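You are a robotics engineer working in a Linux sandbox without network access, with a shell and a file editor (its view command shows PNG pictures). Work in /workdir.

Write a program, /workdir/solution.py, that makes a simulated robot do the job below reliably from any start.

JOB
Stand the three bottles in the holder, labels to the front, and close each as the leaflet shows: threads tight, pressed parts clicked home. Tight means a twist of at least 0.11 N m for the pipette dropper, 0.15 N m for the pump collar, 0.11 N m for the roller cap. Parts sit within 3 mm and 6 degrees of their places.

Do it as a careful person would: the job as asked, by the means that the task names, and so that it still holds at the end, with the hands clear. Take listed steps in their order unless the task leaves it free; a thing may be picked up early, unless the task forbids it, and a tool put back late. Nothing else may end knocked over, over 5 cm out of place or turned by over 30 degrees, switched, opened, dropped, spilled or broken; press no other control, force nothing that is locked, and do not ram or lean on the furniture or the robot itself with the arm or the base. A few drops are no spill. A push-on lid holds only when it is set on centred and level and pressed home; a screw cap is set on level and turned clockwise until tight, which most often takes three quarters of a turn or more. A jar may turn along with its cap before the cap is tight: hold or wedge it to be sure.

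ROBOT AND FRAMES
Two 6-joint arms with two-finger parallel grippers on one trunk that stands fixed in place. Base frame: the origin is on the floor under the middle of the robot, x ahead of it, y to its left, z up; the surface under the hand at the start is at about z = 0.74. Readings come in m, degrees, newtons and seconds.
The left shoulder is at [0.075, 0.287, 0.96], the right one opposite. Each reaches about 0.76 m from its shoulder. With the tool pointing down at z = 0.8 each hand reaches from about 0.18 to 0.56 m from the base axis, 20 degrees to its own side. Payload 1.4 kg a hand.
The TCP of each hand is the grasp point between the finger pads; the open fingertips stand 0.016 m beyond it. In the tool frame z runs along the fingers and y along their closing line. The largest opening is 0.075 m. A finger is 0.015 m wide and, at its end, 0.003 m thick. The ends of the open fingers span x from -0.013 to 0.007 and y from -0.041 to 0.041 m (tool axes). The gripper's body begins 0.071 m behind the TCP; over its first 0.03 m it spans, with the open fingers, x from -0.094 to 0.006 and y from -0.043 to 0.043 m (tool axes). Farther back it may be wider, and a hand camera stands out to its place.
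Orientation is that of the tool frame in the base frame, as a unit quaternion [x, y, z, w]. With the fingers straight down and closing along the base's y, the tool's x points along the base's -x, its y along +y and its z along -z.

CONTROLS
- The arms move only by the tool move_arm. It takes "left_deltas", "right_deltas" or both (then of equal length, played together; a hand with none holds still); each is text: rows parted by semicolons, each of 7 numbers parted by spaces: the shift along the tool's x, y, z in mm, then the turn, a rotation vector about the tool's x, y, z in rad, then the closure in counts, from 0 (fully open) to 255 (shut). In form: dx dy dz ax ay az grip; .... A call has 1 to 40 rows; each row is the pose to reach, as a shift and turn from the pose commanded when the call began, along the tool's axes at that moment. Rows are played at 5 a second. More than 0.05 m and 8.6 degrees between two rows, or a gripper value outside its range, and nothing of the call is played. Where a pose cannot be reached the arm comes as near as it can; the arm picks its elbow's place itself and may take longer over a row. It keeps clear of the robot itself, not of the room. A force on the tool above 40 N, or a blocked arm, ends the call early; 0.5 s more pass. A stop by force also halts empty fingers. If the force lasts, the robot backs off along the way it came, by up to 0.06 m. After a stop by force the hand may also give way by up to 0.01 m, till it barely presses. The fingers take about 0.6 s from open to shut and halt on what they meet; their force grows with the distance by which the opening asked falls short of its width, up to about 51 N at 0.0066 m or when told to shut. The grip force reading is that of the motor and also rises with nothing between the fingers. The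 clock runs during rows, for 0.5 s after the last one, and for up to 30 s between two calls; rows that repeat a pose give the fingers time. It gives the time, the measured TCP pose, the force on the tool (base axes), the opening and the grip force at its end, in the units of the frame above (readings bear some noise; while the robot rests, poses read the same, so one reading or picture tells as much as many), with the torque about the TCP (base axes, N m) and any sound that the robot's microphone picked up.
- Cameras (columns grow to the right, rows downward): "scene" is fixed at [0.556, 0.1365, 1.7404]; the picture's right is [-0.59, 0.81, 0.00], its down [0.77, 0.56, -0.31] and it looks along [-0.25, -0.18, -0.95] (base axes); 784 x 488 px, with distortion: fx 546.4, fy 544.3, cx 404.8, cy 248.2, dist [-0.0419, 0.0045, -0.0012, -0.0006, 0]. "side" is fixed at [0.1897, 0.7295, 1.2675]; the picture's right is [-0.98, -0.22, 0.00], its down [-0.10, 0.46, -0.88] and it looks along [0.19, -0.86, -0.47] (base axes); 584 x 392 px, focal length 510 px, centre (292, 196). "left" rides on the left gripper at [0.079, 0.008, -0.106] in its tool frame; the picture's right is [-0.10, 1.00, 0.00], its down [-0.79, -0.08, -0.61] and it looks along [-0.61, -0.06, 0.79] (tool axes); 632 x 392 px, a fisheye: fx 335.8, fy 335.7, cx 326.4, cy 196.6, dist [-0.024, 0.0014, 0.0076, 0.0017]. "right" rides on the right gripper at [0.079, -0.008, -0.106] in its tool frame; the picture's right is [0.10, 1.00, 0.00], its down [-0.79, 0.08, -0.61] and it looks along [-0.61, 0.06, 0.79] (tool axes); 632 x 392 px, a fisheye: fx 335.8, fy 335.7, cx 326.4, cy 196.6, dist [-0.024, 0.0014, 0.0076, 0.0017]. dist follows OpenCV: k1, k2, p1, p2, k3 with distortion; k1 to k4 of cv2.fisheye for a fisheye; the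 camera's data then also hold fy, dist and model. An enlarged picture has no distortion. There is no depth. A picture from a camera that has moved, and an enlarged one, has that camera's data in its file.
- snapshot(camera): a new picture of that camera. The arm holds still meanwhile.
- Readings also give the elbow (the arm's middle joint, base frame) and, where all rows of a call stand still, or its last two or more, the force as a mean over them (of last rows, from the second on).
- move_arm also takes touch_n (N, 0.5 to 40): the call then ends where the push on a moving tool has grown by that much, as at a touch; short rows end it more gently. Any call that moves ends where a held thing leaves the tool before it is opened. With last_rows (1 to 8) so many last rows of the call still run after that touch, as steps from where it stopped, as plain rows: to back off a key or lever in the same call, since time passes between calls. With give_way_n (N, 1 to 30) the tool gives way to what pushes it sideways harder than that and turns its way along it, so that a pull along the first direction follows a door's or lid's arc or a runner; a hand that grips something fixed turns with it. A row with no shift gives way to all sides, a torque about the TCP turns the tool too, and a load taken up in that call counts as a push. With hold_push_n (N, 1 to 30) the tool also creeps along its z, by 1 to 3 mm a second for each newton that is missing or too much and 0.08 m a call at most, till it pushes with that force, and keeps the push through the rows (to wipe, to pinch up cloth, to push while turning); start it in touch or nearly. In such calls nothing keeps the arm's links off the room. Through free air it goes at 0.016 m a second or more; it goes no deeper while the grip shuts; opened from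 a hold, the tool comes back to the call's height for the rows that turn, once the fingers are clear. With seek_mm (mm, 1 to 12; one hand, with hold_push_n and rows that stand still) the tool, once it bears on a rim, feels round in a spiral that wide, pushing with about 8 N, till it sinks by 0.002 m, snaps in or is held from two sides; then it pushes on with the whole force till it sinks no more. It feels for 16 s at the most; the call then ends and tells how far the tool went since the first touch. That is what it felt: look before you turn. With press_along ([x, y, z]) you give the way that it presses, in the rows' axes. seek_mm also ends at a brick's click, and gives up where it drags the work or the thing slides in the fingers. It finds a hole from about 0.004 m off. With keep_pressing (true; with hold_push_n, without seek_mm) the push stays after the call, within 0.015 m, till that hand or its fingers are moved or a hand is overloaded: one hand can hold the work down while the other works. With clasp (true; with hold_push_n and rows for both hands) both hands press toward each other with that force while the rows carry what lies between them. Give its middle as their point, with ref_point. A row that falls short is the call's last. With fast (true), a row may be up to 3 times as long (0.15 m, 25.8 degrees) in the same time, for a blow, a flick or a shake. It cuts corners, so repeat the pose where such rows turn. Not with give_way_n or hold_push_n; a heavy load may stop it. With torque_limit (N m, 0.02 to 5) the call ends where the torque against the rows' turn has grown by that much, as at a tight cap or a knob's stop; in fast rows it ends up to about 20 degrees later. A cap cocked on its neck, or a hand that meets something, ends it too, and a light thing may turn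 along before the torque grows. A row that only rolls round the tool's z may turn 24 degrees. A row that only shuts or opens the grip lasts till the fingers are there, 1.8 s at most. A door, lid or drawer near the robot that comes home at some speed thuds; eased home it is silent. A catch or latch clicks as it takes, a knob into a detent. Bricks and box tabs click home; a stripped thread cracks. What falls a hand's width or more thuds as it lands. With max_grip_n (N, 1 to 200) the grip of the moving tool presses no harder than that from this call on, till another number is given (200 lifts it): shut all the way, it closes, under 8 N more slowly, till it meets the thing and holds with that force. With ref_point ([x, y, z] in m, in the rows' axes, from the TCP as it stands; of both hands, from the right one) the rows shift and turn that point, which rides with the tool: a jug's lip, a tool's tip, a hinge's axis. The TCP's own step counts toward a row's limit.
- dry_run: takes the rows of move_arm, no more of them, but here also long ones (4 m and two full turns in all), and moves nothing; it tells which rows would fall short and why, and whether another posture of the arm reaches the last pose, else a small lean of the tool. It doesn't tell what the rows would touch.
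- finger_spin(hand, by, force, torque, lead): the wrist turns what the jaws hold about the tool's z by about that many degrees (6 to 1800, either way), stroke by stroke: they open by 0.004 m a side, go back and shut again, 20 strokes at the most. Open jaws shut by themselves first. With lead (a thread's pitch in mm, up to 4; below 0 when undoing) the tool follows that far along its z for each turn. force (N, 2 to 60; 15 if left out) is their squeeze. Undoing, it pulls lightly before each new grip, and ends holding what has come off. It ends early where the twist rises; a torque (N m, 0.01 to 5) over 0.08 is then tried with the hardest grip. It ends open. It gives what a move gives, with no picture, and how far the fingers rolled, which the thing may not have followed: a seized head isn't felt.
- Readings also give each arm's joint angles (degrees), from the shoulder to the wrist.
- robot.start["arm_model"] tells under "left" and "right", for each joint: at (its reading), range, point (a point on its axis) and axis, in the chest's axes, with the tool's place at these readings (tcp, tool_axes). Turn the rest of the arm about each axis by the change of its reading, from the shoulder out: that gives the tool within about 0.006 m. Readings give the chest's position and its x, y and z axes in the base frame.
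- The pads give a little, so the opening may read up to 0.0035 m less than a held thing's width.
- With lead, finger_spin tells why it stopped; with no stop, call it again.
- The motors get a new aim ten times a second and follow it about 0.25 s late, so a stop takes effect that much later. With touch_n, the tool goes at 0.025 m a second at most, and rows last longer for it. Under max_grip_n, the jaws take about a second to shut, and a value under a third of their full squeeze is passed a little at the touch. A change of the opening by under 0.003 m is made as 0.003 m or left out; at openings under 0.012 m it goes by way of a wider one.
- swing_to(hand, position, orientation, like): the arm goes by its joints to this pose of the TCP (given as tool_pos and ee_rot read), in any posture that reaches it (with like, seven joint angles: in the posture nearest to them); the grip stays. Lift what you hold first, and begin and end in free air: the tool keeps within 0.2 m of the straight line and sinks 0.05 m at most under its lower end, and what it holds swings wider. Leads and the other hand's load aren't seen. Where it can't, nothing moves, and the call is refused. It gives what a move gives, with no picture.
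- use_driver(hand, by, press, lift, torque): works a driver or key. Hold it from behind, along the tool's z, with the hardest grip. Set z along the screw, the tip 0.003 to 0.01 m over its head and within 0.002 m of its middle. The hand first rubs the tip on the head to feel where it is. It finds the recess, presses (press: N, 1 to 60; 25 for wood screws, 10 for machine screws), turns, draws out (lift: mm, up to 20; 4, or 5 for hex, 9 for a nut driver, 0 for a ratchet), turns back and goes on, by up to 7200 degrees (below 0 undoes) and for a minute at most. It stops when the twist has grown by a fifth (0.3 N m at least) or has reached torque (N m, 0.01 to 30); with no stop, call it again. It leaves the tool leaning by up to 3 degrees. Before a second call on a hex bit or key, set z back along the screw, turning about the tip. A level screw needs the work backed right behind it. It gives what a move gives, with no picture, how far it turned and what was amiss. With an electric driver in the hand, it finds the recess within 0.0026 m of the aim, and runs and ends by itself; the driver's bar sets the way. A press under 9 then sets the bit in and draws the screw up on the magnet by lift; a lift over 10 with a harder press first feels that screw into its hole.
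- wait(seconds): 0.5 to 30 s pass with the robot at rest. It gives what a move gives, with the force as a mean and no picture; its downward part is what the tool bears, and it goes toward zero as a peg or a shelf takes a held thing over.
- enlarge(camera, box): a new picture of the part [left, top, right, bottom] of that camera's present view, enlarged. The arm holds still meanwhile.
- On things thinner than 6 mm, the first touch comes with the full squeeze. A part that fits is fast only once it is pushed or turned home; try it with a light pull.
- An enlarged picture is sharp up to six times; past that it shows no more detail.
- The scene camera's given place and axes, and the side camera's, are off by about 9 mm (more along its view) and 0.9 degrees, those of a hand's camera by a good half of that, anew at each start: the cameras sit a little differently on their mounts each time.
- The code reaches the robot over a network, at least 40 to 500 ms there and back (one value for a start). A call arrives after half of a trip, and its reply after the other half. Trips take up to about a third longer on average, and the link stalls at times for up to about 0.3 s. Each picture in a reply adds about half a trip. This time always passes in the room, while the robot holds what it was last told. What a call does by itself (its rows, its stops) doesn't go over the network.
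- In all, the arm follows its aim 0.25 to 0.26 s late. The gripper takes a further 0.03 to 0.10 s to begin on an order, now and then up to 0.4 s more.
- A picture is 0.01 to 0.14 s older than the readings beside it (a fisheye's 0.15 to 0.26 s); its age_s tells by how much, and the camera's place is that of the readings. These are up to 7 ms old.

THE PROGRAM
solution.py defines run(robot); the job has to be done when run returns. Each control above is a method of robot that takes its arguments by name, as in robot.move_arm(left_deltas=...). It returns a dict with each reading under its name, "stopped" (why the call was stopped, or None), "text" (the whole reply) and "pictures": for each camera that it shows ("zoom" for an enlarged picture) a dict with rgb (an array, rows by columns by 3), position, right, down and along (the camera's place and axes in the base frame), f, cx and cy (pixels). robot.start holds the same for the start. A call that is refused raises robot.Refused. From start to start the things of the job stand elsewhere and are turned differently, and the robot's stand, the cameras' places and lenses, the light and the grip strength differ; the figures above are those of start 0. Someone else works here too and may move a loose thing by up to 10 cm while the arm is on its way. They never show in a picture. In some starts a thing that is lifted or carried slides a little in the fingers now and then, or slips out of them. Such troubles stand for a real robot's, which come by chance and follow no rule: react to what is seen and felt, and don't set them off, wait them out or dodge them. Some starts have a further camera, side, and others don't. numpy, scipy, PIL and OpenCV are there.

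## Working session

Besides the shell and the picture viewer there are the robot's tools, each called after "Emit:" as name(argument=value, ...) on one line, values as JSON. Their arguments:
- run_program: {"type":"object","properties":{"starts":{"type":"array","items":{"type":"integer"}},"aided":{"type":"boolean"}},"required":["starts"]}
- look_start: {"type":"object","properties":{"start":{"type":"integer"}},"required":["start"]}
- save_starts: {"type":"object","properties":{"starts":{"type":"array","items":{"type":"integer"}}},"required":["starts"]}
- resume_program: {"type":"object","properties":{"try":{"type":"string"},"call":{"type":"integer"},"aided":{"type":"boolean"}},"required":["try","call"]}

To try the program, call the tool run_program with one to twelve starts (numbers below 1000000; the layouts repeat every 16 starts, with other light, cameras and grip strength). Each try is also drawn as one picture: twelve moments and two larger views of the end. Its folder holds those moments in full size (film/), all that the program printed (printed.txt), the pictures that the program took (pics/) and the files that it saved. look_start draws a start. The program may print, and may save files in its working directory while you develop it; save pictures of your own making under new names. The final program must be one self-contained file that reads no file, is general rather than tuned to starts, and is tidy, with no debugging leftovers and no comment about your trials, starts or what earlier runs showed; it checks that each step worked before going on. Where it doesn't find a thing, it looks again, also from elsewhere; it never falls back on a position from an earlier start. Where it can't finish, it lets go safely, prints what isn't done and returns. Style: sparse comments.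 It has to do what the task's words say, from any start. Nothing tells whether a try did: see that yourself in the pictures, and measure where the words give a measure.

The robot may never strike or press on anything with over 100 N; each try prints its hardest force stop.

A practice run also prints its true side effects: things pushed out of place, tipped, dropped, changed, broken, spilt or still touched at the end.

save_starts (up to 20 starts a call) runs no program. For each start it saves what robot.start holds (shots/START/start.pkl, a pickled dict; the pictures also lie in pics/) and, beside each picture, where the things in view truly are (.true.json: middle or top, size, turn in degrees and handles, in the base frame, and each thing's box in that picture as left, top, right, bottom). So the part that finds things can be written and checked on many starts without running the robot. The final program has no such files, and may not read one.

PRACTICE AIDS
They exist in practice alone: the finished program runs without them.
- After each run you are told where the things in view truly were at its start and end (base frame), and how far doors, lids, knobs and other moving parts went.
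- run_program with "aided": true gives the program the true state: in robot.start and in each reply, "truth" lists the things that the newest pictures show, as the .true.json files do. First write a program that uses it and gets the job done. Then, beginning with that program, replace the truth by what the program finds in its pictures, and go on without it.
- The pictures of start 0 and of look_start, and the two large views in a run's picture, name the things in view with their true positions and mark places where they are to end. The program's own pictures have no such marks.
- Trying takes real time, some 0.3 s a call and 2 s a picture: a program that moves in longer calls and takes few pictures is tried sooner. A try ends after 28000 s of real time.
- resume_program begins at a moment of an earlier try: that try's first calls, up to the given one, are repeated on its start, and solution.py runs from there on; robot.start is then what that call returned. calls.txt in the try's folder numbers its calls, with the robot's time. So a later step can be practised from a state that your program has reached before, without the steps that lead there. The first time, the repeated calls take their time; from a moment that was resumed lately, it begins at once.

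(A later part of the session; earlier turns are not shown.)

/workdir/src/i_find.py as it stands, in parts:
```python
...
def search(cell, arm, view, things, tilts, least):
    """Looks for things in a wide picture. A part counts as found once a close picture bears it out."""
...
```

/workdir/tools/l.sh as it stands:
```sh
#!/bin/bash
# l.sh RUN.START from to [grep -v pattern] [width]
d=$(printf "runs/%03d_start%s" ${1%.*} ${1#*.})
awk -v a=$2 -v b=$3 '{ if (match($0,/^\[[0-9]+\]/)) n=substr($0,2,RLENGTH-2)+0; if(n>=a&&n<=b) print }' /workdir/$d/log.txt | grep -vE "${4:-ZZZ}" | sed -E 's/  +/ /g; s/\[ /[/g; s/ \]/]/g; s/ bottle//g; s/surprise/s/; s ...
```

Emit:
run_program(starts=[47,79,71,66,72,67], aided=true)

```text
start 47: the program ran to its end; ended at 1894 s after 826 calls; force stops 0; side effects: none; picture: runs/036_start47/film.png
truly, at the start (base frame, m): capping holder middle [0.513, 0.033, 0.758], turned -66.0 degrees; dropper show bottle middle [0.577, 0.238, 0.781], turned -96.0 degrees; spray show bottle middle [0.515, 0.328, 0.781], turned -96.0 degrees; roller show bottle middle [0.59, 0.321, 0.781], turned -96.0 degrees; spray pump middle [0.538, -0.257, 0.789], turned -90.0 degrees; neck wiper middle [0.476, -0.166, 0.751], turned -71.0 degrees; pipette dropper middle [0.481, -0.142, 0.761], turned 31.0 degrees; pump collar middle [0.471, -0.271, 0.751], turned -90.0 degrees; spray button middle [0.398, -0.22, 0.751], turned -90.0 degrees; spray cover middle [0.448, 0.335, 0.767], turned -96.0 degrees; roller ball middle [0.471, -0.221, 0.755], turned -90.0 degrees; roller cap middle [0.462, 0.249, 0.759], turned -96.0 degrees; closure tray middle [0.466, -0.221, 0.774], turned -90.0 degrees
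truly, at the end (base frame, m): capping holder middle [0.513, 0.033, 0.758], turned -66.0 degrees; dropper show bottle middle [0.491, 0.093, 0.791], turned -66.0 degrees; spray show bottle middle [0.516, 0.034, 0.791], turned -66.0 degrees; roller show bottle middle [0.542, -0.025, 0.791], turned -66.0 degrees; spray pump middle [0.538, -0.257, 0.789], turned -90.0 degrees; neck wiper middle [0.393, -0.267, 0.753], turned -151.0 degrees; pipette dropper middle [0.428, -0.199, 0.757], turned -171.0 degrees; pump collar middle [0.471, -0.27, 0.751], turned -90.0 degrees; spray button middle [0.398, -0.22, 0.751], turned -90.0 degrees; spray cover middle [0.448, 0.335, 0.767], turned -96.0 degrees; roller ball middle [0.471, -0.22, 0.755], turned -90.0 degrees; roller cap middle [0.462, 0.249, 0.759], turned -96.0 degrees; closure tray middle [0.466, -0.22, 0.774], turned -90.0 degrees
[157] the fingers missed the dropper
[208] the wiper isn't where it should be
[318] the wiper doesn't go in
[421] the wiper doesn't go in
[529] the wiper doesn't go in
[628] the wiper doesn't go in
[725] the wiper doesn't go in
[826] the wiper doesn't go in
FAILED work Enough()
not home ['wiper', 'dropper', 'pump', 'collar', 'button', 'cover', 'ball', 'cap'] t=1894

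start 79: the program ran to its end; ended at 1733 s after 787 calls; force stops 0; side effects: none; picture: runs/036_start79/film.png
truly, at the start (base frame, m): capping holder middle [0.513, 0.033, 0.758], turned -66.0 degrees; dropper show bottle middle [0.577, 0.238, 0.781], turned -96.0 degrees; spray show bottle middle [0.515, 0.328, 0.781], turned -96.0 degrees; roller show bottle middle [0.59, 0.321, 0.781], turned -96.0 degrees; spray pump middle [0.538, -0.257, 0.789], turned -90.0 degrees; neck wiper middle [0.476, -0.166, 0.751], turned -71.0 degrees; pipette dropper middle [0.481, -0.142, 0.761], turned 31.0 degrees; pump collar middle [0.471, -0.271, 0.751], turned -90.0 degrees; spray button middle [0.398, -0.22, 0.751], turned -90.0 degrees; spray cover middle [0.448, 0.335, 0.767], turned -96.0 degrees; roller ball middle [0.471, -0.221, 0.755], turned -90.0 degrees; roller cap middle [0.462, 0.249, 0.759], turned -96.0 degrees; closure tray middle [0.466, -0.221, 0.774], turned -90.0 degrees; show bottle tray middle [0.516, 0.286, 0.745], turned -96.0 degrees
truly, at the end (base frame, m): capping holder middle [0.513, 0.033, 0.758], turned -66.0 degrees; dropper show bottle middle [0.491, 0.093, 0.791], turned -69.0 degrees; spray show bottle middle [0.516, 0.034, 0.791], turned -66.0 degrees; roller show bottle middle [0.542, -0.024, 0.791], turned -69.0 degrees; spray pump middle [0.516, 0.034, 0.809], turned -41.0 degrees; neck wiper middle [0.491, 0.093, 0.827], turned -148.0 degrees; pipette dropper middle [0.491, 0.093, 0.815], turned 78.0 degrees; pump collar middle [0.516, 0.034, 0.827], turned -109.0 degrees; spray button middle [0.516, 0.034, 0.85], turned -69.0 degrees; spray cover middle [0.516, 0.034, 0.84], turned -124.0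 degrees; roller ball middle [0.542, -0.024, 0.831], turned -93.0 degrees; roller cap middle [0.542, -0.024, 0.832], turned -126.0 degrees
[156] the fingers missed the dropper
[193] the fingers don't get round the dropper
[220] the wiper isn't where it should be
[330] the wiper doesn't go in
not home [] t=1733

start 71: the program ran to its end; ended at 949 s after 495 calls; force stops 0; side effects: none; picture: runs/036_start71/film.png
truly, at the start (base frame, m): capping holder middle [0.461, -0.114, 0.758], turned -36.0 degrees; dropper show bottle middle [0.533, 0.044, 0.781], turned -92.0 degrees; spray show bottle middle [0.466, 0.13, 0.781], turned -92.0 degrees; roller show bottle middle [0.541, 0.127, 0.781], turned -92.0 degrees; spray pump middle [0.485, -0.381, 0.789], turned -91.0 degrees; neck wiper middle [0.42, -0.293, 0.75], turned -91.0 degrees; pipette dropper middle [0.345, -0.366, 0.756], turned 34.0 degrees; pump collar middle [0.418, -0.393, 0.751], turned -91.0 degrees; spray button middle [0.35, -0.34, 0.752], turned -91.0 degrees; spray cover middle [0.399, 0.132, 0.767], turned -92.0 degrees; roller ball middle [0.419, -0.343, 0.755], turned -91.0 degrees; roller cap middle [0.418, 0.047, 0.759], turned -92.0 degrees; closure tray middle [0.414, -0.343, 0.774], turned -91.0 degrees; face cloth middle [0.596, 0.366, 0.758], its own corners [[0.694, 0.454, 0.756], [0.505, 0.455, 0.747], [0.496, 0.303, 0.747], [0.694, 0.276, 0.751]], 39% lying open; face cloth tray middle [0.595, 0.365, 0.76], turned -90.0 degrees; show bottle tray middle [0.47, 0.088, 0.745], turned -92.0 degrees
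truly, at the end (base frame, m): capping holder middle [0.461, -0.114, 0.758], turned -36.0 degrees; dropper show bottle middle [0.411, -0.074, 0.791], turned -38.0 degrees; spray show bottle middle [0.463, -0.111, 0.791], turned -35.0 degrees; roller show bottle middle [0.516, -0.148, 0.791], turned -38.0 degrees; spray pump middle [0.462, -0.111, 0.809], turned -48.0 degrees; neck wiper middle [0.411, -0.074, 0.827], turned -80.0 degrees; pipette dropper middle [0.411, -0.074, 0.815], turned -127.0 degrees; pump collar middle [0.463, -0.111, 0.827], turned -66.0 degrees; spray button middle [0.462, -0.111, 0.85], turned -44.0 degrees; spray cover middle [0.463, -0.111, 0.84], turned -118.0 degrees; roller ball middle [0.516, -0.148, 0.831], turned -60.0 degrees; roller cap middle [0.516, -0.148, 0.832], turned -130.0 degrees
not home [] t=949

start 66: the program ran to its end; ended at 1088 s after 563 calls; force stops 0; side effects: none; picture: runs/036_start66/film.png
truly, at the start (base frame, m): capping holder middle [0.391, -0.19, 0.758], turned -172.0 degrees; dropper show bottle middle [0.533, 0.057, 0.781], turned -86.0 degrees; spray show bottle middle [0.457, 0.136, 0.781], turned -86.0 degrees; roller show bottle middle [0.532, 0.141, 0.781], turned -86.0 degrees; spray pump middle [0.483, -0.41, 0.789], turned -92.0 degrees; neck wiper middle [0.419, -0.322, 0.75], turned -92.0 degrees; pipette dropper middle [0.32, -0.43, 0.757], turned 35.0 degrees; pump collar middle [0.416, -0.422, 0.751], turned -92.0 degrees; spray button middle [0.344, -0.37, 0.751], turned -92.0 degrees; spray cover middle [0.391, 0.131, 0.767], turned -86.0 degrees; roller ball middle [0.417, -0.372, 0.755], turned -92.0 degrees; roller cap middle [0.418, 0.049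, 0.759], turned -86.0 degrees; closure tray middle [0.412, -0.372, 0.774], turned -92.0 degrees; face cloth middle [0.596, 0.366, 0.758], its own corners [[0.694, 0.454, 0.756], [0.505, 0.455, 0.747], [0.496, 0.303, 0.747], [0.694, 0.276, 0.751]], 39% lying open; face cloth tray middle [0.595, 0.365, 0.76], turned -90.0 degrees; show bottle tray middle [0.465, 0.094, 0.745], turned -86.0 degrees
truly, at the end (base frame, m): capping holder middle [0.391, -0.19, 0.758], turned -172.0 degrees; dropper show bottle middle [0.455, -0.186, 0.791], turned -175.0 degrees; spray show bottle middle [0.391, -0.194, 0.791], turned -172.0 degrees; roller show bottle middle [0.328, -0.203, 0.791], turned -175.0 degrees; spray pump middle [0.391, -0.194, 0.809], turned -60.0 degrees; neck wiper middle [0.455, -0.186, 0.827], turned -30.0 degrees; pipette dropper middle [0.455, -0.186, 0.815], turned 106.0 degrees; pump collar middle [0.391, -0.194, 0.827], turned -95.0 degrees; spray button middle [0.391, -0.194, 0.85], turned -62.0 degrees; spray cover middle [0.391, -0.194, 0.84], turned -138.0 degrees; roller ball middle [0.328, -0.203, 0.831], turned -67.0 degrees; roller cap middle [0.328, -0.203, 0.832], turned -112.0 degrees
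[132] the wiper isn't where it should be
[431] the cover doesn't go in
not home [] t=1088

start 72: the program ran to its end; ended at 1074 s after 519 calls; force stops 0; side effects: none; picture: runs/036_start72/film.png
truly, at the start (base frame, m): capping holder middle [0.392, 0.003, 0.758], turned -97.0 degrees; dropper show bottle middle [0.485, 0.188, 0.781], turned -105.0 degrees; spray show bottle middle [0.438, 0.287, 0.781], turned -105.0 degrees; roller show bottle middle [0.511, 0.268, 0.781], turned -105.0 degrees; spray pump middle [0.481, -0.295, 0.789], turned -91.0 degrees; neck wiper middle [0.415, -0.208, 0.75], turned -91.0 degrees; pipette dropper middle [0.483, -0.184, 0.764], turned 162.0 degrees; pump collar middle [0.414, -0.308, 0.751], turned -91.0 degrees; spray button middle [0.342, -0.257, 0.751], turned -91.0 degrees; spray cover middle [0.373, 0.304, 0.767], turned -105.0 degrees; roller ball middle [0.415, -0.258, 0.755], turned -91.0 degrees; roller cap middle [0.373, 0.217, 0.759], turned -105.0 degrees; show bottle tray middle [0.432, 0.245, 0.745], turned -105.0 degrees; closure tray middle [0.41, -0.258, 0.774], turned -91.0 degrees; face cloth middle [0.596, 0.466, 0.758], its own corners [[0.694, 0.554, 0.756], [0.505, 0.555, 0.747], [0.496, 0.403, 0.747], [0.694, 0.376, 0.751]], 39% lying open; face cloth tray middle [0.595, 0.465, 0.76], turned -90.0 degrees
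truly, at the end (base frame, m): capping holder middle [0.392, 0.003, 0.758], turned -97.0 degrees; dropper show bottle middle [0.403, 0.066, 0.791], turned -99.0 degrees; spray show bottle middle [0.395, 0.003, 0.791], turned -97.0 degrees; roller show bottle middle [0.388, -0.061, 0.791], turned -99.0 degrees; spray pump middle [0.395, 0.003, 0.809], turned -57.0 degrees; neck wiper middle [0.403, 0.066, 0.827], turned -60.0 degrees; pipette dropper middle [0.403, 0.066, 0.815], turned 92.0 degrees; pump collar middle [0.395, 0.003, 0.827], turned -36.0 degrees; spray button middle [0.395, 0.003, 0.85], turned -59.0 degrees; spray cover middle [0.395, 0.003, 0.84], turned -144.0 degrees; roller ball middle [0.388, -0.061, 0.831], turned -51.0 degrees; roller cap middle [0.388, -0.061, 0.832], turned -134.0 degrees
[196] the dropper sticks on its way in
not home [] t=1074

start 67: the program ran to its end; ended at 1075 s after 508 calls; force stops 0; side effects: none; picture: runs/036_start67/film.png
truly, at the start (base frame, m): capping holder middle [0.493, -0.075, 0.758], turned -154.0 degrees; dropper show bottle middle [0.609, 0.079, 0.781], turned -88.0 degrees; spray show bottle middle [0.536, 0.16, 0.781], turned -88.0 degrees; roller show bottle middle [0.611, 0.163, 0.781], turned -88.0 degrees; spray pump middle [0.605, -0.407, 0.789], turned -88.0 degrees; neck wiper middle [0.535, -0.323, 0.75], turned -88.0 degrees; pipette dropper middle [0.605, -0.28, 0.754], turned 151.0 degrees; pump collar middle [0.538, -0.423, 0.751], turned -88.0 degrees; spray button middle [0.464, -0.375, 0.751], turned -88.0 degrees; spray cover middle [0.469, 0.158, 0.767], turned -88.0 degrees; roller ball middle [0.537, -0.373, 0.755], turned -88.0 degrees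; roller cap middle [0.494, 0.075, 0.759], turned -88.0 degrees; show bottle tray middle [0.543, 0.119, 0.745], turned -88.0 degrees; closure tray middle [0.532, -0.373, 0.774], turned -88.0 degrees
truly, at the end (base frame, m): capping holder middle [0.493, -0.075, 0.758], turned -154.0 degrees; dropper show bottle middle [0.553, -0.05, 0.791], turned -156.0 degrees; spray show bottle middle [0.496, -0.078, 0.791], turned -154.0 degrees; roller show bottle middle [0.438, -0.107, 0.791], turned -156.0 degrees; spray pump middle [0.496, -0.078, 0.809], turned -64.0 degrees; neck wiper middle [0.553, -0.05, 0.827], turned -67.0 degrees; pipette dropper middle [0.553, -0.05, 0.815], turned -89.0 degrees; pump collar middle [0.496, -0.078, 0.827], turned -70.0 degrees; spray button middle [0.496, -0.078, 0.85], turned -41.0 degrees; spray cover middle [0.496, -0.078, 0.84], turned -114.0 degrees; roller ball middle [0.438, -0.107, 0.831], turned -55.0 degrees; roller cap middle [0.438, -0.107, 0.832], turned -106.0 degrees
not home [] t=1074
```

```bash
cd /workdir && bash tools/l.sh 36.47 208 300 'settle|pic |fit holder|fit brown|TEXT|close in|hover|turn |guess|rival' 185 | head -64
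```

```text
[208] ===== wiper t=468 real 597
[209] LOOK right [372.43 -275.15 740.] ['wiper']
[210] fit rack sup 0.93 weak 0.79 n 174 s 1.9 [0.04 -1.3 0.5 -0.07 0.12 0.14]
[210] NOT SEEN white tray
[210] fit grey tray sup 0.96 weak 0.11 n 190 s 1.7 [-2.89 1.87 -0.4 0.02 -0.01 -0.15]
[210] fit dropper sup 0.66 weak 0.38 n 136 s 1.2 [0.45 -0.6 1.65 -0.2 0.01 -0.]
[210] fit collar SLIP sup 0.71 weak 0.53 n 78 s 0.4 [-0.63 2.33 0.43 0.8 1.38 0.04]
[210] fit button sup 0.71 weak 0.48 n 46 s 0.2 [0.55 0.49 -0.29 0.08 -0.01 -0.06]
[210] fit ball sup 0.69 weak 0.51 n 63 s 0.2 [-0.03 -0.14 0.16 0.04 0.05 -0.09]
[212] LOOK right [372.43 -275.15 740.] ['wiper']
[213] NOT SEEN holder
[213] fit rack sup 0.85 weak 0.58 n 183 s 1.2 [-1.69 0.77 -1.38 0.24 0.28 0.21]
[213] NOT SEEN white tray
[213] fit grey tray sup 0.93 weak 0.06 n 187 s 3.3 [0.26 -1.79 -1.41 -0.02 -0.06 0.19]
[213] fit dropper sup 0.69 weak 0.33 n 152 s 3.2 [-0.44 1.33 0.19 -0.13 0.14 0.1]
[213] fit collar SLIP sup 0.73 weak 0.56 n 81 s 1.0 [0.55 3.27 -1.54 1.38 -4.12 -0.03]
[213] fit button sup 0.76 weak 0.62 n 46 s 0.3 [-0.91 0.21 0.39 0. 0.06 0.05]
[213] fit ball sup 0.69 weak 0.56 n 57 s 0.6 [-0.05 -0.45 0.77 0.04 -0.07 -0.16]
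[214] fit wiper sup 0.81 weak 0.62 n 232 s 1.4 [2.25 -0.19 -1.02 5.01 -1.35 0.94]
[214] GLIMPSED wiper [367.6 -274.42 749.64] [0.66 -0.67 0.35] <wiper [386 -258 738 765] y-152 t70>
[215] LOOK right [367.6 -274.42 740.] ['wiper']
[216] NOT SEEN holder
[216] fit rack sup 0.96 weak 0.86 n 167 s 1.8 [-3.45 0.08 -0.88 0.17 0.11 -0.81]
[216] NOT SEEN white tray
[216] fit grey tray sup 0.98 weak 0.31 n 194 s 2.5 [-0.45 0.83 0.18 -0.04 0.07 0.04]
[216] fit dropper sup 0.73 weak 0.52 n 124 s 2.1 [0.62 -0.7 0.22 0.1 0. -0.02]
[216] fit collar sup 0.79 weak 0.65 n 78 s 2.8 [-0.43 0.85 -1.76 0.18 1.73 0.02]
[216] fit button sup 0.74 weak 0.65 n 48 s 3.3 [0.09 1.11 -0.73 0.03 0.04 -0.1]
[216] fit ball sup 0.62 weak 0.44 n 61 s 1.7 [0.16 0.31 -0.41 -0.02 0.01 0.05]
[217] fit wiper sup 0.67 weak 0.58 n 196 s 1.3 [5.58 1.36 -0.31 3.92 -1.24 0.75]
[217] FOUND wiper [368.75 -274.16 746.91] [0.67 -0.65 0.34] <wiper [386 -258 738 765] y-152 t70>
[217] PLAN direct wiper 3.671 here 1.338 there 1.634
[217] PLAN wiper 3.671 right h 12 lean -24 spin 0 bank 0 via None
[219] fit wiper SLIP sup 0.60 weak 0.39 n 326 s 1.2 [-2.72 0.64 3.25 1.15 -0.82 -0.07]
[222] fit wiper sup 0.55 weak 0.29 n 540 s 1.5 [-2.01 -0.25 -0.93 -0.42 0.45 0.09]
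[225] fit wiper sup 0.55 weak 0.30 n 521 s 0.9 [-0.1 -0.27 0.41 0.03 -0.06 -0.01]
[227] fit wiper sup 0.56 weak 0.29 n 521 s 0.5 [-0.16 -0. 0. 0.03 0.07 -0.]
[228] gripped 15.800 from 41.900 rows 6 force 27.700
[230] fit wiper sup 0.52 weak 0.26 n 454 s 0.5 [-0. 0.07 -0.11 0.06 1.17 -0.]
[230] ===== held wiper t=516 real 647
[232] fit wiper sup 0.53 weak 0.26 n 454 s 1.1 [0.2 0.09 -0.01 0.08 0.74 0.]
[233] ===== over wiper t=523 real 656
[236] fit wiper sup 0.54 weak 0.29 n 335 s 0.4 [0.06 -0.02 0.02 -0.01 -0.06 -0.]
[236] line up [-0.95 0.12] aim [0. 0.] gap 7.287 tilt [-0.02 -0.29 0.08] <wiper [490 93 835 848] y-102 t2> <brown [490 92 754 828] y-67 t0>
[238] fit wiper sup 0.57 weak 0.31 n 334 s 0.3 [0.02 -0.02 0. -0.03 0. -0.]
[238] line up [0.07 0.47] aim [0. 0.] gap 12.207 tilt [0.03 -0.81 -0.01] <wiper [492 94 840 853] y-103 t2> <brown [490 92 754 828] y-67 t0>
[239] swung in [-0.5 0.45 3.05] entry 8.200 [-3.3 -3.1 5.1] lag [0.04 1.41 -0.27 0.89 -0.09 0.09]
[240] fit wiper sup 0.75 weak 0.31 n 165 s 1.0 [-0.12 -0.07 -0.05 0.03 -0.07 -0.]
[240] seen [-0.35 1.37 4.84] <wiper [490 92 824 838] y-103 t1> <brown [490 92 754 828] y-67 t0>
[240] resting [1.35 0.93] expected [0.07 0.47]
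[243] fit wiper sup 0.57 weak 0.33 n 343 s 0.6 [0.05 0.03 0.06 0. -0.01 -0.]
[243] line up [-2.19 0.75] aim [-0.2 0.] gap 7.974 tilt [0.26 -0.45 0.5] <wiper [488 94 835 849] y-102 t2> <brown [490 92 754 828] y-67 t0>
[245] fit wiper sup 0.55 weak 0.30 n 335 s 0.3 [0.02 0.01 0.03 -0.02 0.01 -0.]
[245] line up [0.06 0.68] aim [-0.2 0.] gap 12.812 tilt [0.3 -1.11 0.05] <wiper [491 95 840 854] y-102 t2> <brown [490 92 754 828] y-67 t0>
[247] fit wiper sup 0.58 weak 0.30 n 332 s 0.5 [-0. 0.03 -0.02 -0.04 0.02 0.]
[247] line up [1.24 0.88] aim [-0.2 0.] gap 17.489 tilt [0.36 -1.65 -0.14] <wiper [493 96 844 859] y-102 t3> <brown [490 92 754 828] y-67 t0>
[249] fit wiper sup 0.56 weak 0.32 n 335 s 0.2 [0.01 0.01 0.02 -0.01 0.01 -0.]
[249] line up [0.22 -0.05] aim [-0.2 0.] gap 12.495 tilt [0.14 -0.83 -0.16] <wiper [491 94 840 854] y-102 t2> <brown [490 92 754 828] y-67 t0>
[250] swung in [-0.05 0.24 3.44] entry 8.200 [-3.3 -4.2 4.2] lag [-0.02 1.45 -0.3 0.94 0.04 0.11]
[251] fit wiper sup 0.77 weak 0.40 n 167 s 0.7 [-0.09 -0.02 -0.04 0.02 -0.05 0.]
[251] seen [-0.16 1.28 4.99] <wiper [490 92 824 838] y-103 t1> <brown [490 92 754 828] y-66 t0>
[251] resting [1.29 0.7] expected [0.22 -0.05]
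[254] fit wiper sup 0.55 weak 0.34 n 342 s 0.3 [0.01 -0.03 0.01 0. 0.02 -0.]
[254] line up [-1.08 -0.95] aim [-0.74 -0.58] gap 9.872 tilt [0.13 -0.83 -0.16] <wiper [490 92 837 851] y-102 t2> <brown [490 92 754 828] y-66 t0>
```

```bash
cd /workdir && cat > tools/seenz.py <<'EOF'
import re,glob,sys,collections
H={'wiper':820.3,'ball':820.3,'button':843,'cover':816.3,'cap':816.6,'collar':819.5,'droppe':765,'pump':770}
R=collections.defaultdict(list)
for d in sorted(glob.glob('runs/0*_start*')):
    if int(d[5:8])<29: continue
    for l in open(d+'/log.txt'):
        m=re.search(r'\]  seen \[([^\]]*)\] <(\w+) +\[([^\]]*)\] y-?\d+ t(\d+)',l)
        if m and m.group(2) in H: R[m.group(2)].append((round(float(m.group(3).split()[2])-H[m.group(2)]),round(float(m.group(1).split()[2]),1)))
for k,v in R.items():
    G=collections.defaultdict(list)
    for t,e in v: G[t].append(e)
    print(k,' '.join('%d:%s'%(t,'%g'%g[0] if len(g)==1 else '%g..%g(%d)'%(min(g),max(g),len(g))) for t,g in sorted(G.items())))
EOF
python3 tools/seenz.py; bash tools/l.sh 36.79 330 470 'settle|pic |fit |TEXT|close in|hover|turn |guess|rival|NOT SEEN|line up' 150 | head -30
```

```text
[330] ===== wiper t=792 real 1088
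[330] PLAN direct wiper 4.320 here 0.755 there 1.668
[330] PLAN wiper 4.320 right h 12 lean 34 spin 180 bank 0 via None
[336] gripped 16.000 from 43.200 rows 7 force 26.400
[338] ===== held wiper t=810 real 1102
[342] ===== over wiper t=822 real 1114
[350] swung in [-0.37 0.24 9.7] entry 8.200 [-2.6 -4. 3.6] lag [-0. 2.24 -0.22 0.2 0.03 0.01]
[351] rubbed [-1.03 0.22 9.33]
[352] seen [0.13 1.16 8.56] <wiper [491 93 828 841] y-122 t1> <brown [490 93 754 828] y-66 t0>
[352] resting [1.25 0.24] expected [-0.33 -0.19]
[360] swung in [-0.41 -0.61 7.05] entry 8.200 [-4.2 -8.2 2.7] lag [-0.03 1.99 -0.37 0.28 0.17 -0.01]
[361] rubbed [-0.49 -1.08 4.19]
[362] seen [0.08 -0.29 4.37] <wiper [491 92 823 837] y-123 t1> <brown [491 92 754 828] y-66 t0>
[363] down [0.54 0.09 6.38] [-0.7 0.2 0.5] <wiper [491 92 823 837] y-123 t1> <brown [491 92 754 828] y-66 t0>
[366] left wiper [-0.09 0.01 68.99] [0.23 -0.47 49.87] <wiper [491 93 821 834] y-136 t0>
[366] ===== wiper t=878 real 1175
[366] PLAN direct wiper 0.813 here 0.291 there 0.523
[366] PLAN wiper 0.813 left h 9.400 lean 15 spin 350 bank 0 via None
[376] gripped 16.000 from 41.800 rows 6 force 34.600
[378] ===== held wiper t=914 real 1200
[381] ===== over wiper t=916 real 1204
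[387] swung in [-0.35 -0.28 9.19] entry 8.200 [-3.8 2.2 4.3] lag [-0.01 2.52 -0.16 -0.12 0.01 -0.02]
[388] rubbed [-0.08 -0.43 9.22]
[389] seen [1.13 0.47 8.59] <wiper [491 92 828 841] y-146 t1> <brown [490 93 754 828] y-67 t0>
[389] resting [0.96 -0.98] expected [-0.27 0.11]
[397] swung in [-0.79 -0.78 1.41] entry 8.200 [-2.7 1.5 1.8] lag [-0.01 1.56 -0.2 0.31 -0.02 0.02]
[398] seen [-0.52 -0.27 1.68] <wiper [490 93 821 835] y-145 t2> <brown [490 93 754 828] y-66 t0>
[399] down [-0.31 -0.45 1.68] [-1.2 0.2 2.6] <wiper [490 93 821 835] y-145 t2> <brown [490 93 754 828] y-66 t0>
[401] press 18 [2. -0.8 6.8] [-0.34 0.15 -0.14] True
[405] left wiper [-0.23 -0.28 66.51] [0.31 -1.11 39.87] <wiper [490 93 820 833] y-145 t0>Traceback (most recent call last):
  File "/workdir/tools/seenz.py", line 6, in <module>
    for l in open(d+'/log.txt'):
             ~~~~^^^^^^^^^^^^^^
FileNotFoundError: [Errno 2] No such file or directory: 'runs/029_start53/log.txt'
```

```bash
cd /workdir && sed -i 's/if int(d\[5:8\])<29/if int(d[5:8])<30/' tools/seenz.py && python3 tools/seenz.py; bash tools/l.sh 36.66 372 475 'settle|pic |fit (holder|green|collar|pump|button)|TEXT|close in|hover|turn |guess|rival|NOT SEEN (pump|button)|rubbed' 150 | cut -c1-140 | head -50
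```

```text
wiper 1:0.9..2.6(20) 2:1.8..2.9(6) 3:4.4..4.5(2) 4:4.8..5(2) 5:5.2..8(11) 6:8.7 7:7.2..8.2(7) 8:7.2..9.4(42) 28:-4.4
droppe 49:50.9 54:55..56.9(5) 55:47..61.2(5) 56:56.5..60.9(2) 57:57.3..63.4(4) 58:59.7 59:60.4..61.1(3) 60:59.5..61(2) 63:60.3..63.4(2) 66:57.3..67.6(2) 67:67..67.1(2) 70:58.9
pump 41:43.7 45:46..47.7(3) 46:46.4..48.4(2) 47:47.4..48.6(10) 48:48.8..49.7(4) 49:48.4..51.1(5) 50:50.9..51.2(2)
collar 6:5..7.6(22) 8:8.5..9(4) 10:11.8
button 0:1.6 1:-0.3..2.3(25) 3:3.4 4:3.8..5.1(2) 5:5.1 6:5..6.9(3)
cover 4:6.8 5:9.6 6:7.5 7:7.8..9.1(4) 8:8.3..12.6(7) 9:10.2..14(6) 10:11.1..11.9(2) 11:11.2 12:13.4 15:23.3 16:16.7 17:16.3 18:15.1..16.4(8) 25:10.6..35.9(3) 37:38.7 39:36.9 40:18.8..45.1(6) 41:-9.1..44.3(22) 57:7.2
ball 1:0.5..2(19) 2:1.8..2(4) 4:4 5:5 8:6.4..6.8(3)
cap 6:7.6 7:7.8..8.2(3) 8:8.8..9.5(2) 10:10.5..11.9(12) 11:11.5..12.5(4) 12:12.9..13.9(2)
[372] fit cover sup 0.87 weak 0.79 n 306 s 0.3 [0.21 -0.12 -0.01 -0.31 -0.22 0.]
[372] ===== held cover t=719 real 921
[374] fit cover sup 0.75 weak 0.62 n 311 s 0.8 [-0.11 -0.14 0.21 0.11 -0.06 0.]
[375] ===== over cover t=723 real 930
[378] fit cover sup 0.78 weak 0.62 n 230 s 0.5 [-0.06 -0.07 0.04 0. 0.03 0.]
[378] line up [-2.75 -1.49] aim [0. 0.] gap 29.050 tilt [5.44 -3.76 1.54] <cover [395 -195 859 912] y-119 t9> <green [392 -194 754 828] y-17
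[381] fit cover sup 0.77 weak 0.57 n 243 s 0.4 [-0.04 -0.03 0.05 0.01 -0.01 0.]
[381] line up [-2.41 -0.88] aim [0. 0.] gap 27.683 tilt [3.63 -2.95 0.36] <cover [397 -194 858 910] y-121 t7> <green [392 -194 754 828] y-17
[383] fit cover sup 0.77 weak 0.58 n 241 s 0.2 [-0.01 -0.02 0.03 0.01 0. 0.]
[383] line up [0.51 0.94] aim [0. 0.] gap 28.804 tilt [5.1 -2.69 -0.58] <cover [398 -192 859 911] y-121 t8> <green [392 -194 754 828] y-173 
[385] fit cover sup 0.76 weak 0.59 n 240 s 0.3 [-0.03 -0. 0.02 0.01 0. 0.]
[385] line up [0.22 0.05] aim [0. 0.] gap 29.015 tilt [4.93 -2.65 -0.7] <cover [398 -192 859 911] y-121 t8> <green [392 -194 754 828] y-173 
[386] swung in [-28.39 -5.5 30.01] entry 17.500 [-4.1 -1.5 7.5] lag [0.02 2.81 1.26 3.71 -0.17 0.05]
[388] fit cover SLIP sup 0.60 weak 0.44 n 161 s 2.0 [-11.5 -14.55 3.4 -26.49 20.01 -0.96]
[388] seen [-12.01 -2.4 31.49] <cover [407 -189 841 903] y-115 t24> <green [391 -194 754 828] y-173 t1>
[391] fit cover sup 0.55 weak 0.30 n 162 s 3.7 [-0.27 0.4 -0.05 -0.23 0.84 0.02]
[391] line up [-2.61 0.29] aim [0. 0.] gap 33.071 tilt [4.29 -2.41 0.79] <cover [391 -194 864 918] y-116 t9> <green [391 -194 754 828] y-172
[395] fit cover sup 0.50 weak 0.35 n 147 s 2.1 [-0.04 0.25 -0.04 -0.12 -0.06 -0.08]
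[395] line up [-0.45 -0.44] aim [0. 0.] gap 41.927 tilt [5.45 -4.4 -0.35] <cover [395 -194 872 927] y-116 t11> <green [391 -194 754 828] y-1
[398] fit cover sup 0.54 weak 0.28 n 170 s 1.6 [-0.11 0.09 -0.01 0.12 0.14 0.03]
[398] line up [-0.55 1.52] aim [0. 0.] gap 23.790 tilt [3.8 -2.36 0.13] <cover [390 -193 856 909] y-116 t8> <green [391 -194 754 828] y-172 
[401] NOT SEEN green
[401] fit cover sup 0.50 weak 0.31 n 142 s 1.0 [-0.05 0.1 0.01 -0.01 -0.01 -0.01]
[401] line up [-1.67 0.09] aim [0. 0.] gap 43.324 tilt [6.35 -4.38 -0.02] <cover [394 -194 873 928] y-116 t11> <green [391 -194 754 828] y-1
[403] NOT SEEN green
[403] fit cover sup 0.47 weak 0.32 n 130 s 1.3 [-0.08 0.11 0.04 0.01 -0. -0.]
[403] line up [-1.23 -0.66] aim [0. 0.] gap 43.684 tilt [6.61 -4.52 -0.35] <cover [394 -194 874 929] y-116 t11> <green [391 -194 754 828] y-
[405] NOT SEEN green
[405] fit cover sup 0.56 weak 0.30 n 118 s 0.8 [-0. 0.05 0.01 0.04 0.09 0.01]
[405] line up [-0.24 -0.56] aim [0. 0.] gap 47.421 tilt [7.46 -5.15 -0.27] <cover [396 -194 877 933] y-116 t12> <green [391 -194 754 828] y-
[406] swung in [-2.87 -0.22 16.11] entry 17.500 [-6. -1.8 6.8] lag [-0.05 1.59 -0.33 1.72 -0.02 0.01]
[408] fit cover SLIP sup 0.68 weak 0.57 n 215 s 3.2 [-4.14 -5.61 2.3 0.9 -0.11 1.72]
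[408] seen [3.34 1.56 16.69] <cover [389 -196 832 882] y-116 t5> <green [393 -193 754 829] y-172 t3>
[408] resting [-3.3 -1.91] expected [-0.24 -0.56]
[411] fit cover sup 0.53 weak 0.35 n 189 s 0.5 [-0.03 -0.02 0.05 -0. 0.01 0.01]
[411] line up [0.22 -3.31] aim [0. 0.] gap 36.950 tilt [4.95 -4.23 -1.62] <cover [401 -194 867 920] y-119 t8> <green [391 -194 754 828] y-17
[414] fit cover sup 0.55 weak 0.30 n 191 s 0.8 [0.01 -0.11 0.02 -0.08 0.04 0.]
[414] line up [-1.27 0.71] aim [0. 0.] gap 29.677 tilt [4.14 -3.08 0.07] <cover [398 -190 860 912] y-117 t7> <green [391 -194 754 828] y-172
[416] fit cover sup 0.52 weak 0.22 n 191 s 0.8 [0.03 -0.1 0.01 -0.03 0.03 0.01]
[416] line up [-1.12 0.26] aim [0. 0.] gap 30.506 tilt [4.38 -3.53 -0.2] <cover [399 -191 861 913] y-117 t7> <green [391 -194 754 828] y-172
[418] fit cover sup 0.55 weak 0.23 n 189 s 0.5 [0.02 -0.04 0.01 0.01 0.03 0.02]
[418] line up [0.41 -0.4] aim [0. 0.] gap 32.691 tilt [4.75 -4.24 -0.35] <cover [401 -191 862 915] y-118 t8> <green [391 -194 754 828] y-172
[419] swung in [-25.46 -3.62 39.1] entry 17.500 [-5. -1.5 7.6] lag [0.05 2.21 0.65 5.87 0.1 -0.06]
[421] fit cover SLIP sup 0.63 weak 0.33 n 202 s 2.0 [-6.18 -6.87 1.36 -11.57 9.68 -1.18]
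[421] seen [-15.3 -2.94 38.72] <cover [410 -189 853 906] y-118 t7> <green [393 -194 754 830] y-172 t3>
[421] TROUBLE the cover doesn't go in
[425] fit cover sup 0.60 weak 0.32 n 175 s 2.8 [-0.91 -1.61 -0. -1.96 1.3 0.28]
[427] put down 15.591 [-5.9 -4.4 16.5] <cover [467 72 759 810] y-116 t4>
[429] left cover [473.48 60.05 759.59] [0. 0. -32.9] <cover [468 70 744 791] y-116 t0>
[431] ===== cover t=844 real 1122
```

```bash
cd /workdir && bash tools/l.sh 36.72 150 215 'settle|pic |fit (holder|brown|wiper)|TEXT|close in|hover|turn |guess|rival' 165 | sed 's/<brown.*//' | tail -32; echo; bash tools/l.sh 36.79 157 190 'pic |fit |TEXT|turn |guess|rival|settle' 120 | head -26
```

```text
[175] fit dropper sup 0.86 weak 0.69 n 89 s 0.6 [0.07 0.02 0.18 0.02 -0.08 -0.]
[175] line up [1.26 -0.34] aim [0. 0.] gap 15.879 tilt [-2.45 -0. 0.08] <droppe [401 62 853 954] y-167 t4> 
[177] fit dropper sup 0.82 weak 0.62 n 90 s 0.3 [0.01 0.03 0.06 0.02 -0.02 -0.]
[177] line up [2.08 0.06] aim [0. 0.] gap 3.187 tilt [-0.4 1.75 1.] <droppe [399 65 848 949] y-167 t4> 
[179] fit dropper sup 0.80 weak 0.58 n 92 s 0.2 [-0.02 0.02 0.03 0.01 -0.01 -0.]
[179] line up [1.59 0.77] aim [0. 0.] gap 10.870 tilt [-1.79 2.45 1.35] <droppe [399 65 855 956] y-167 t5> 
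[181] fit dropper sup 0.81 weak 0.65 n 92 s 0.2 [-0.01 0.02 0.01 0.01 -0. -0.]
[181] line up [0.12 0.69] aim [0. 0.] gap 10.343 tilt [-1.81 2.85 1.23] <droppe [398 65 853 954] y-167 t5> 
[182] swung in [-3.08 -2.52 59.22] entry 68 [-1.2 4. 1.9] lag [0.01 1.25 -0.26 0.06 0.08 0.01]
[183] fit dropper sup 0.83 weak 0.65 n 83 s 0.1 [-0. -0.01 0.02 0. -0.01 -0.]
[183] seen [-2.21 -3. 58.9] <droppe [396 68 835 935] y-167 t2> 
[185] sink [-3.24 5.71 58.83] [-1.2 3.6 4.8]
[185] TROUBLE the dropper sticks on its way in
[188] fit dropper sup 0.80 weak 0.69 n 108 s 1.7 [-2.09 0.44 0.01 0.27 1.35 -0.01]
[190] put down -2.662 [0.7 -0.4 2.3] <droppe [471 257 740 773] y-89 t89>
[193] fit dropper SLIP sup 0.65 weak 0.49 n 201 s 1.2 [-3.23 -9.44 -1.67 -2.23 1.71 -0.65]
[193] left dropper [519.97 262.61 754.37] [126.77 0.46 -127.25] <droppe [471 264 742 771] y91 t90>
[196] ===== dropper t=410 real 501
[196] PLAN direct dropper 3.478 here 0.352 there 1.629
[196] PLAN dropper 3.478 left h 62 lean 34 spin 180 bank 0 via None
[198] fit dropper sup 0.69 weak 0.50 n 180 s 1.0 [0.43 -3.92 0.5 -0.54 -0.05 -0.22]
[201] fit dropper sup 0.74 weak 0.64 n 234 s 1.4 [-1.6 -1.93 -1.1 -0.33 0.33 -0.13]
[203] fit dropper sup 0.74 weak 0.64 n 236 s 0.3 [0.09 -0.23 0.06 -0.04 0.01 -0.02]
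[204] gripped 23.900 from 50.700 rows 7 force 26.500
[206] fit dropper sup 0.78 weak 0.63 n 196 s 1.0 [0.99 0.34 0.45 0.15 -0.72 -0.]
[206] ===== held dropper t=430 real 521
[208] fit dropper sup 0.77 weak 0.60 n 197 s 0.2 [-0.03 -0.03 0.04 -0.02 -0. 0.]
[209] ===== over dropper t=437 real 529
[212] fit dropper sup 0.75 weak 0.58 n 176 s 0.3 [-0.07 0.02 0.04 0.01 0.03 -0.]
[212] line up [0.68 -0.48] aim [0. 0.] gap 7.807 tilt [2.36 1.23 -0.78] <droppe [404 64 839 940] y94 t3> 
[214] fit dropper sup 0.73 weak 0.53 n 177 s 0.2 [-0. 0.03 0.01 0.01 0.01 -0.]
[214] line up [-2.81 1.75] aim [0. 0.] gap 12.537 tilt [2.52 -0.05 -0.82] <droppe [402 64 840 941] y94 t3> 

[159] hover [-17.42 -0.04 2.83] opening 28.000 play 1.450
[162] hover [-5.14 1.8 -1.58] opening 28.000 play 1.450
[165] hover [-5.13 1.74 -1.4] opening 28.000 play 1.450
[168] hover [-4.93 1.55 -1.73] opening 28.000 play 1.450
[171] hover [-5.05 1.5 -1.68] opening 28.000 play 1.450
[173] close in [9.97 -17.47 39.18] 43.757 seen
[176] close in [-0.29 2.6 5.72] 3.373 seen
[177] close in [-0.64 2.23 5.29] 3.083 
[178] close in [-0.11 2.04 4.84] 2.950 
[179] close in [-0.29 1.29 4.44] 2.919 
[180] close in [-1.07 1.39 4.12] 2.362 
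[181] close in [-0.8 1.04 3.62] 2.188 
[182] close in [-0.27 0.51 3.05] 2.137 
[183] close in [-0.87 2.01 6.01] 3.626 seen
[184] close in [-0.37 0.94 4.92] 3.381 
[185] close in [-0.43 0.29 4.33] 3.178 
[186] close in [-0.79 -0.59 4.13] 3.292 
[187] close in [-0.87 -1.29 3.16] 2.803 
[188] close in [-0.95 -2.19 2.55] 2.686 
[189] TROUBLE the fingers don't get round the dropper
```

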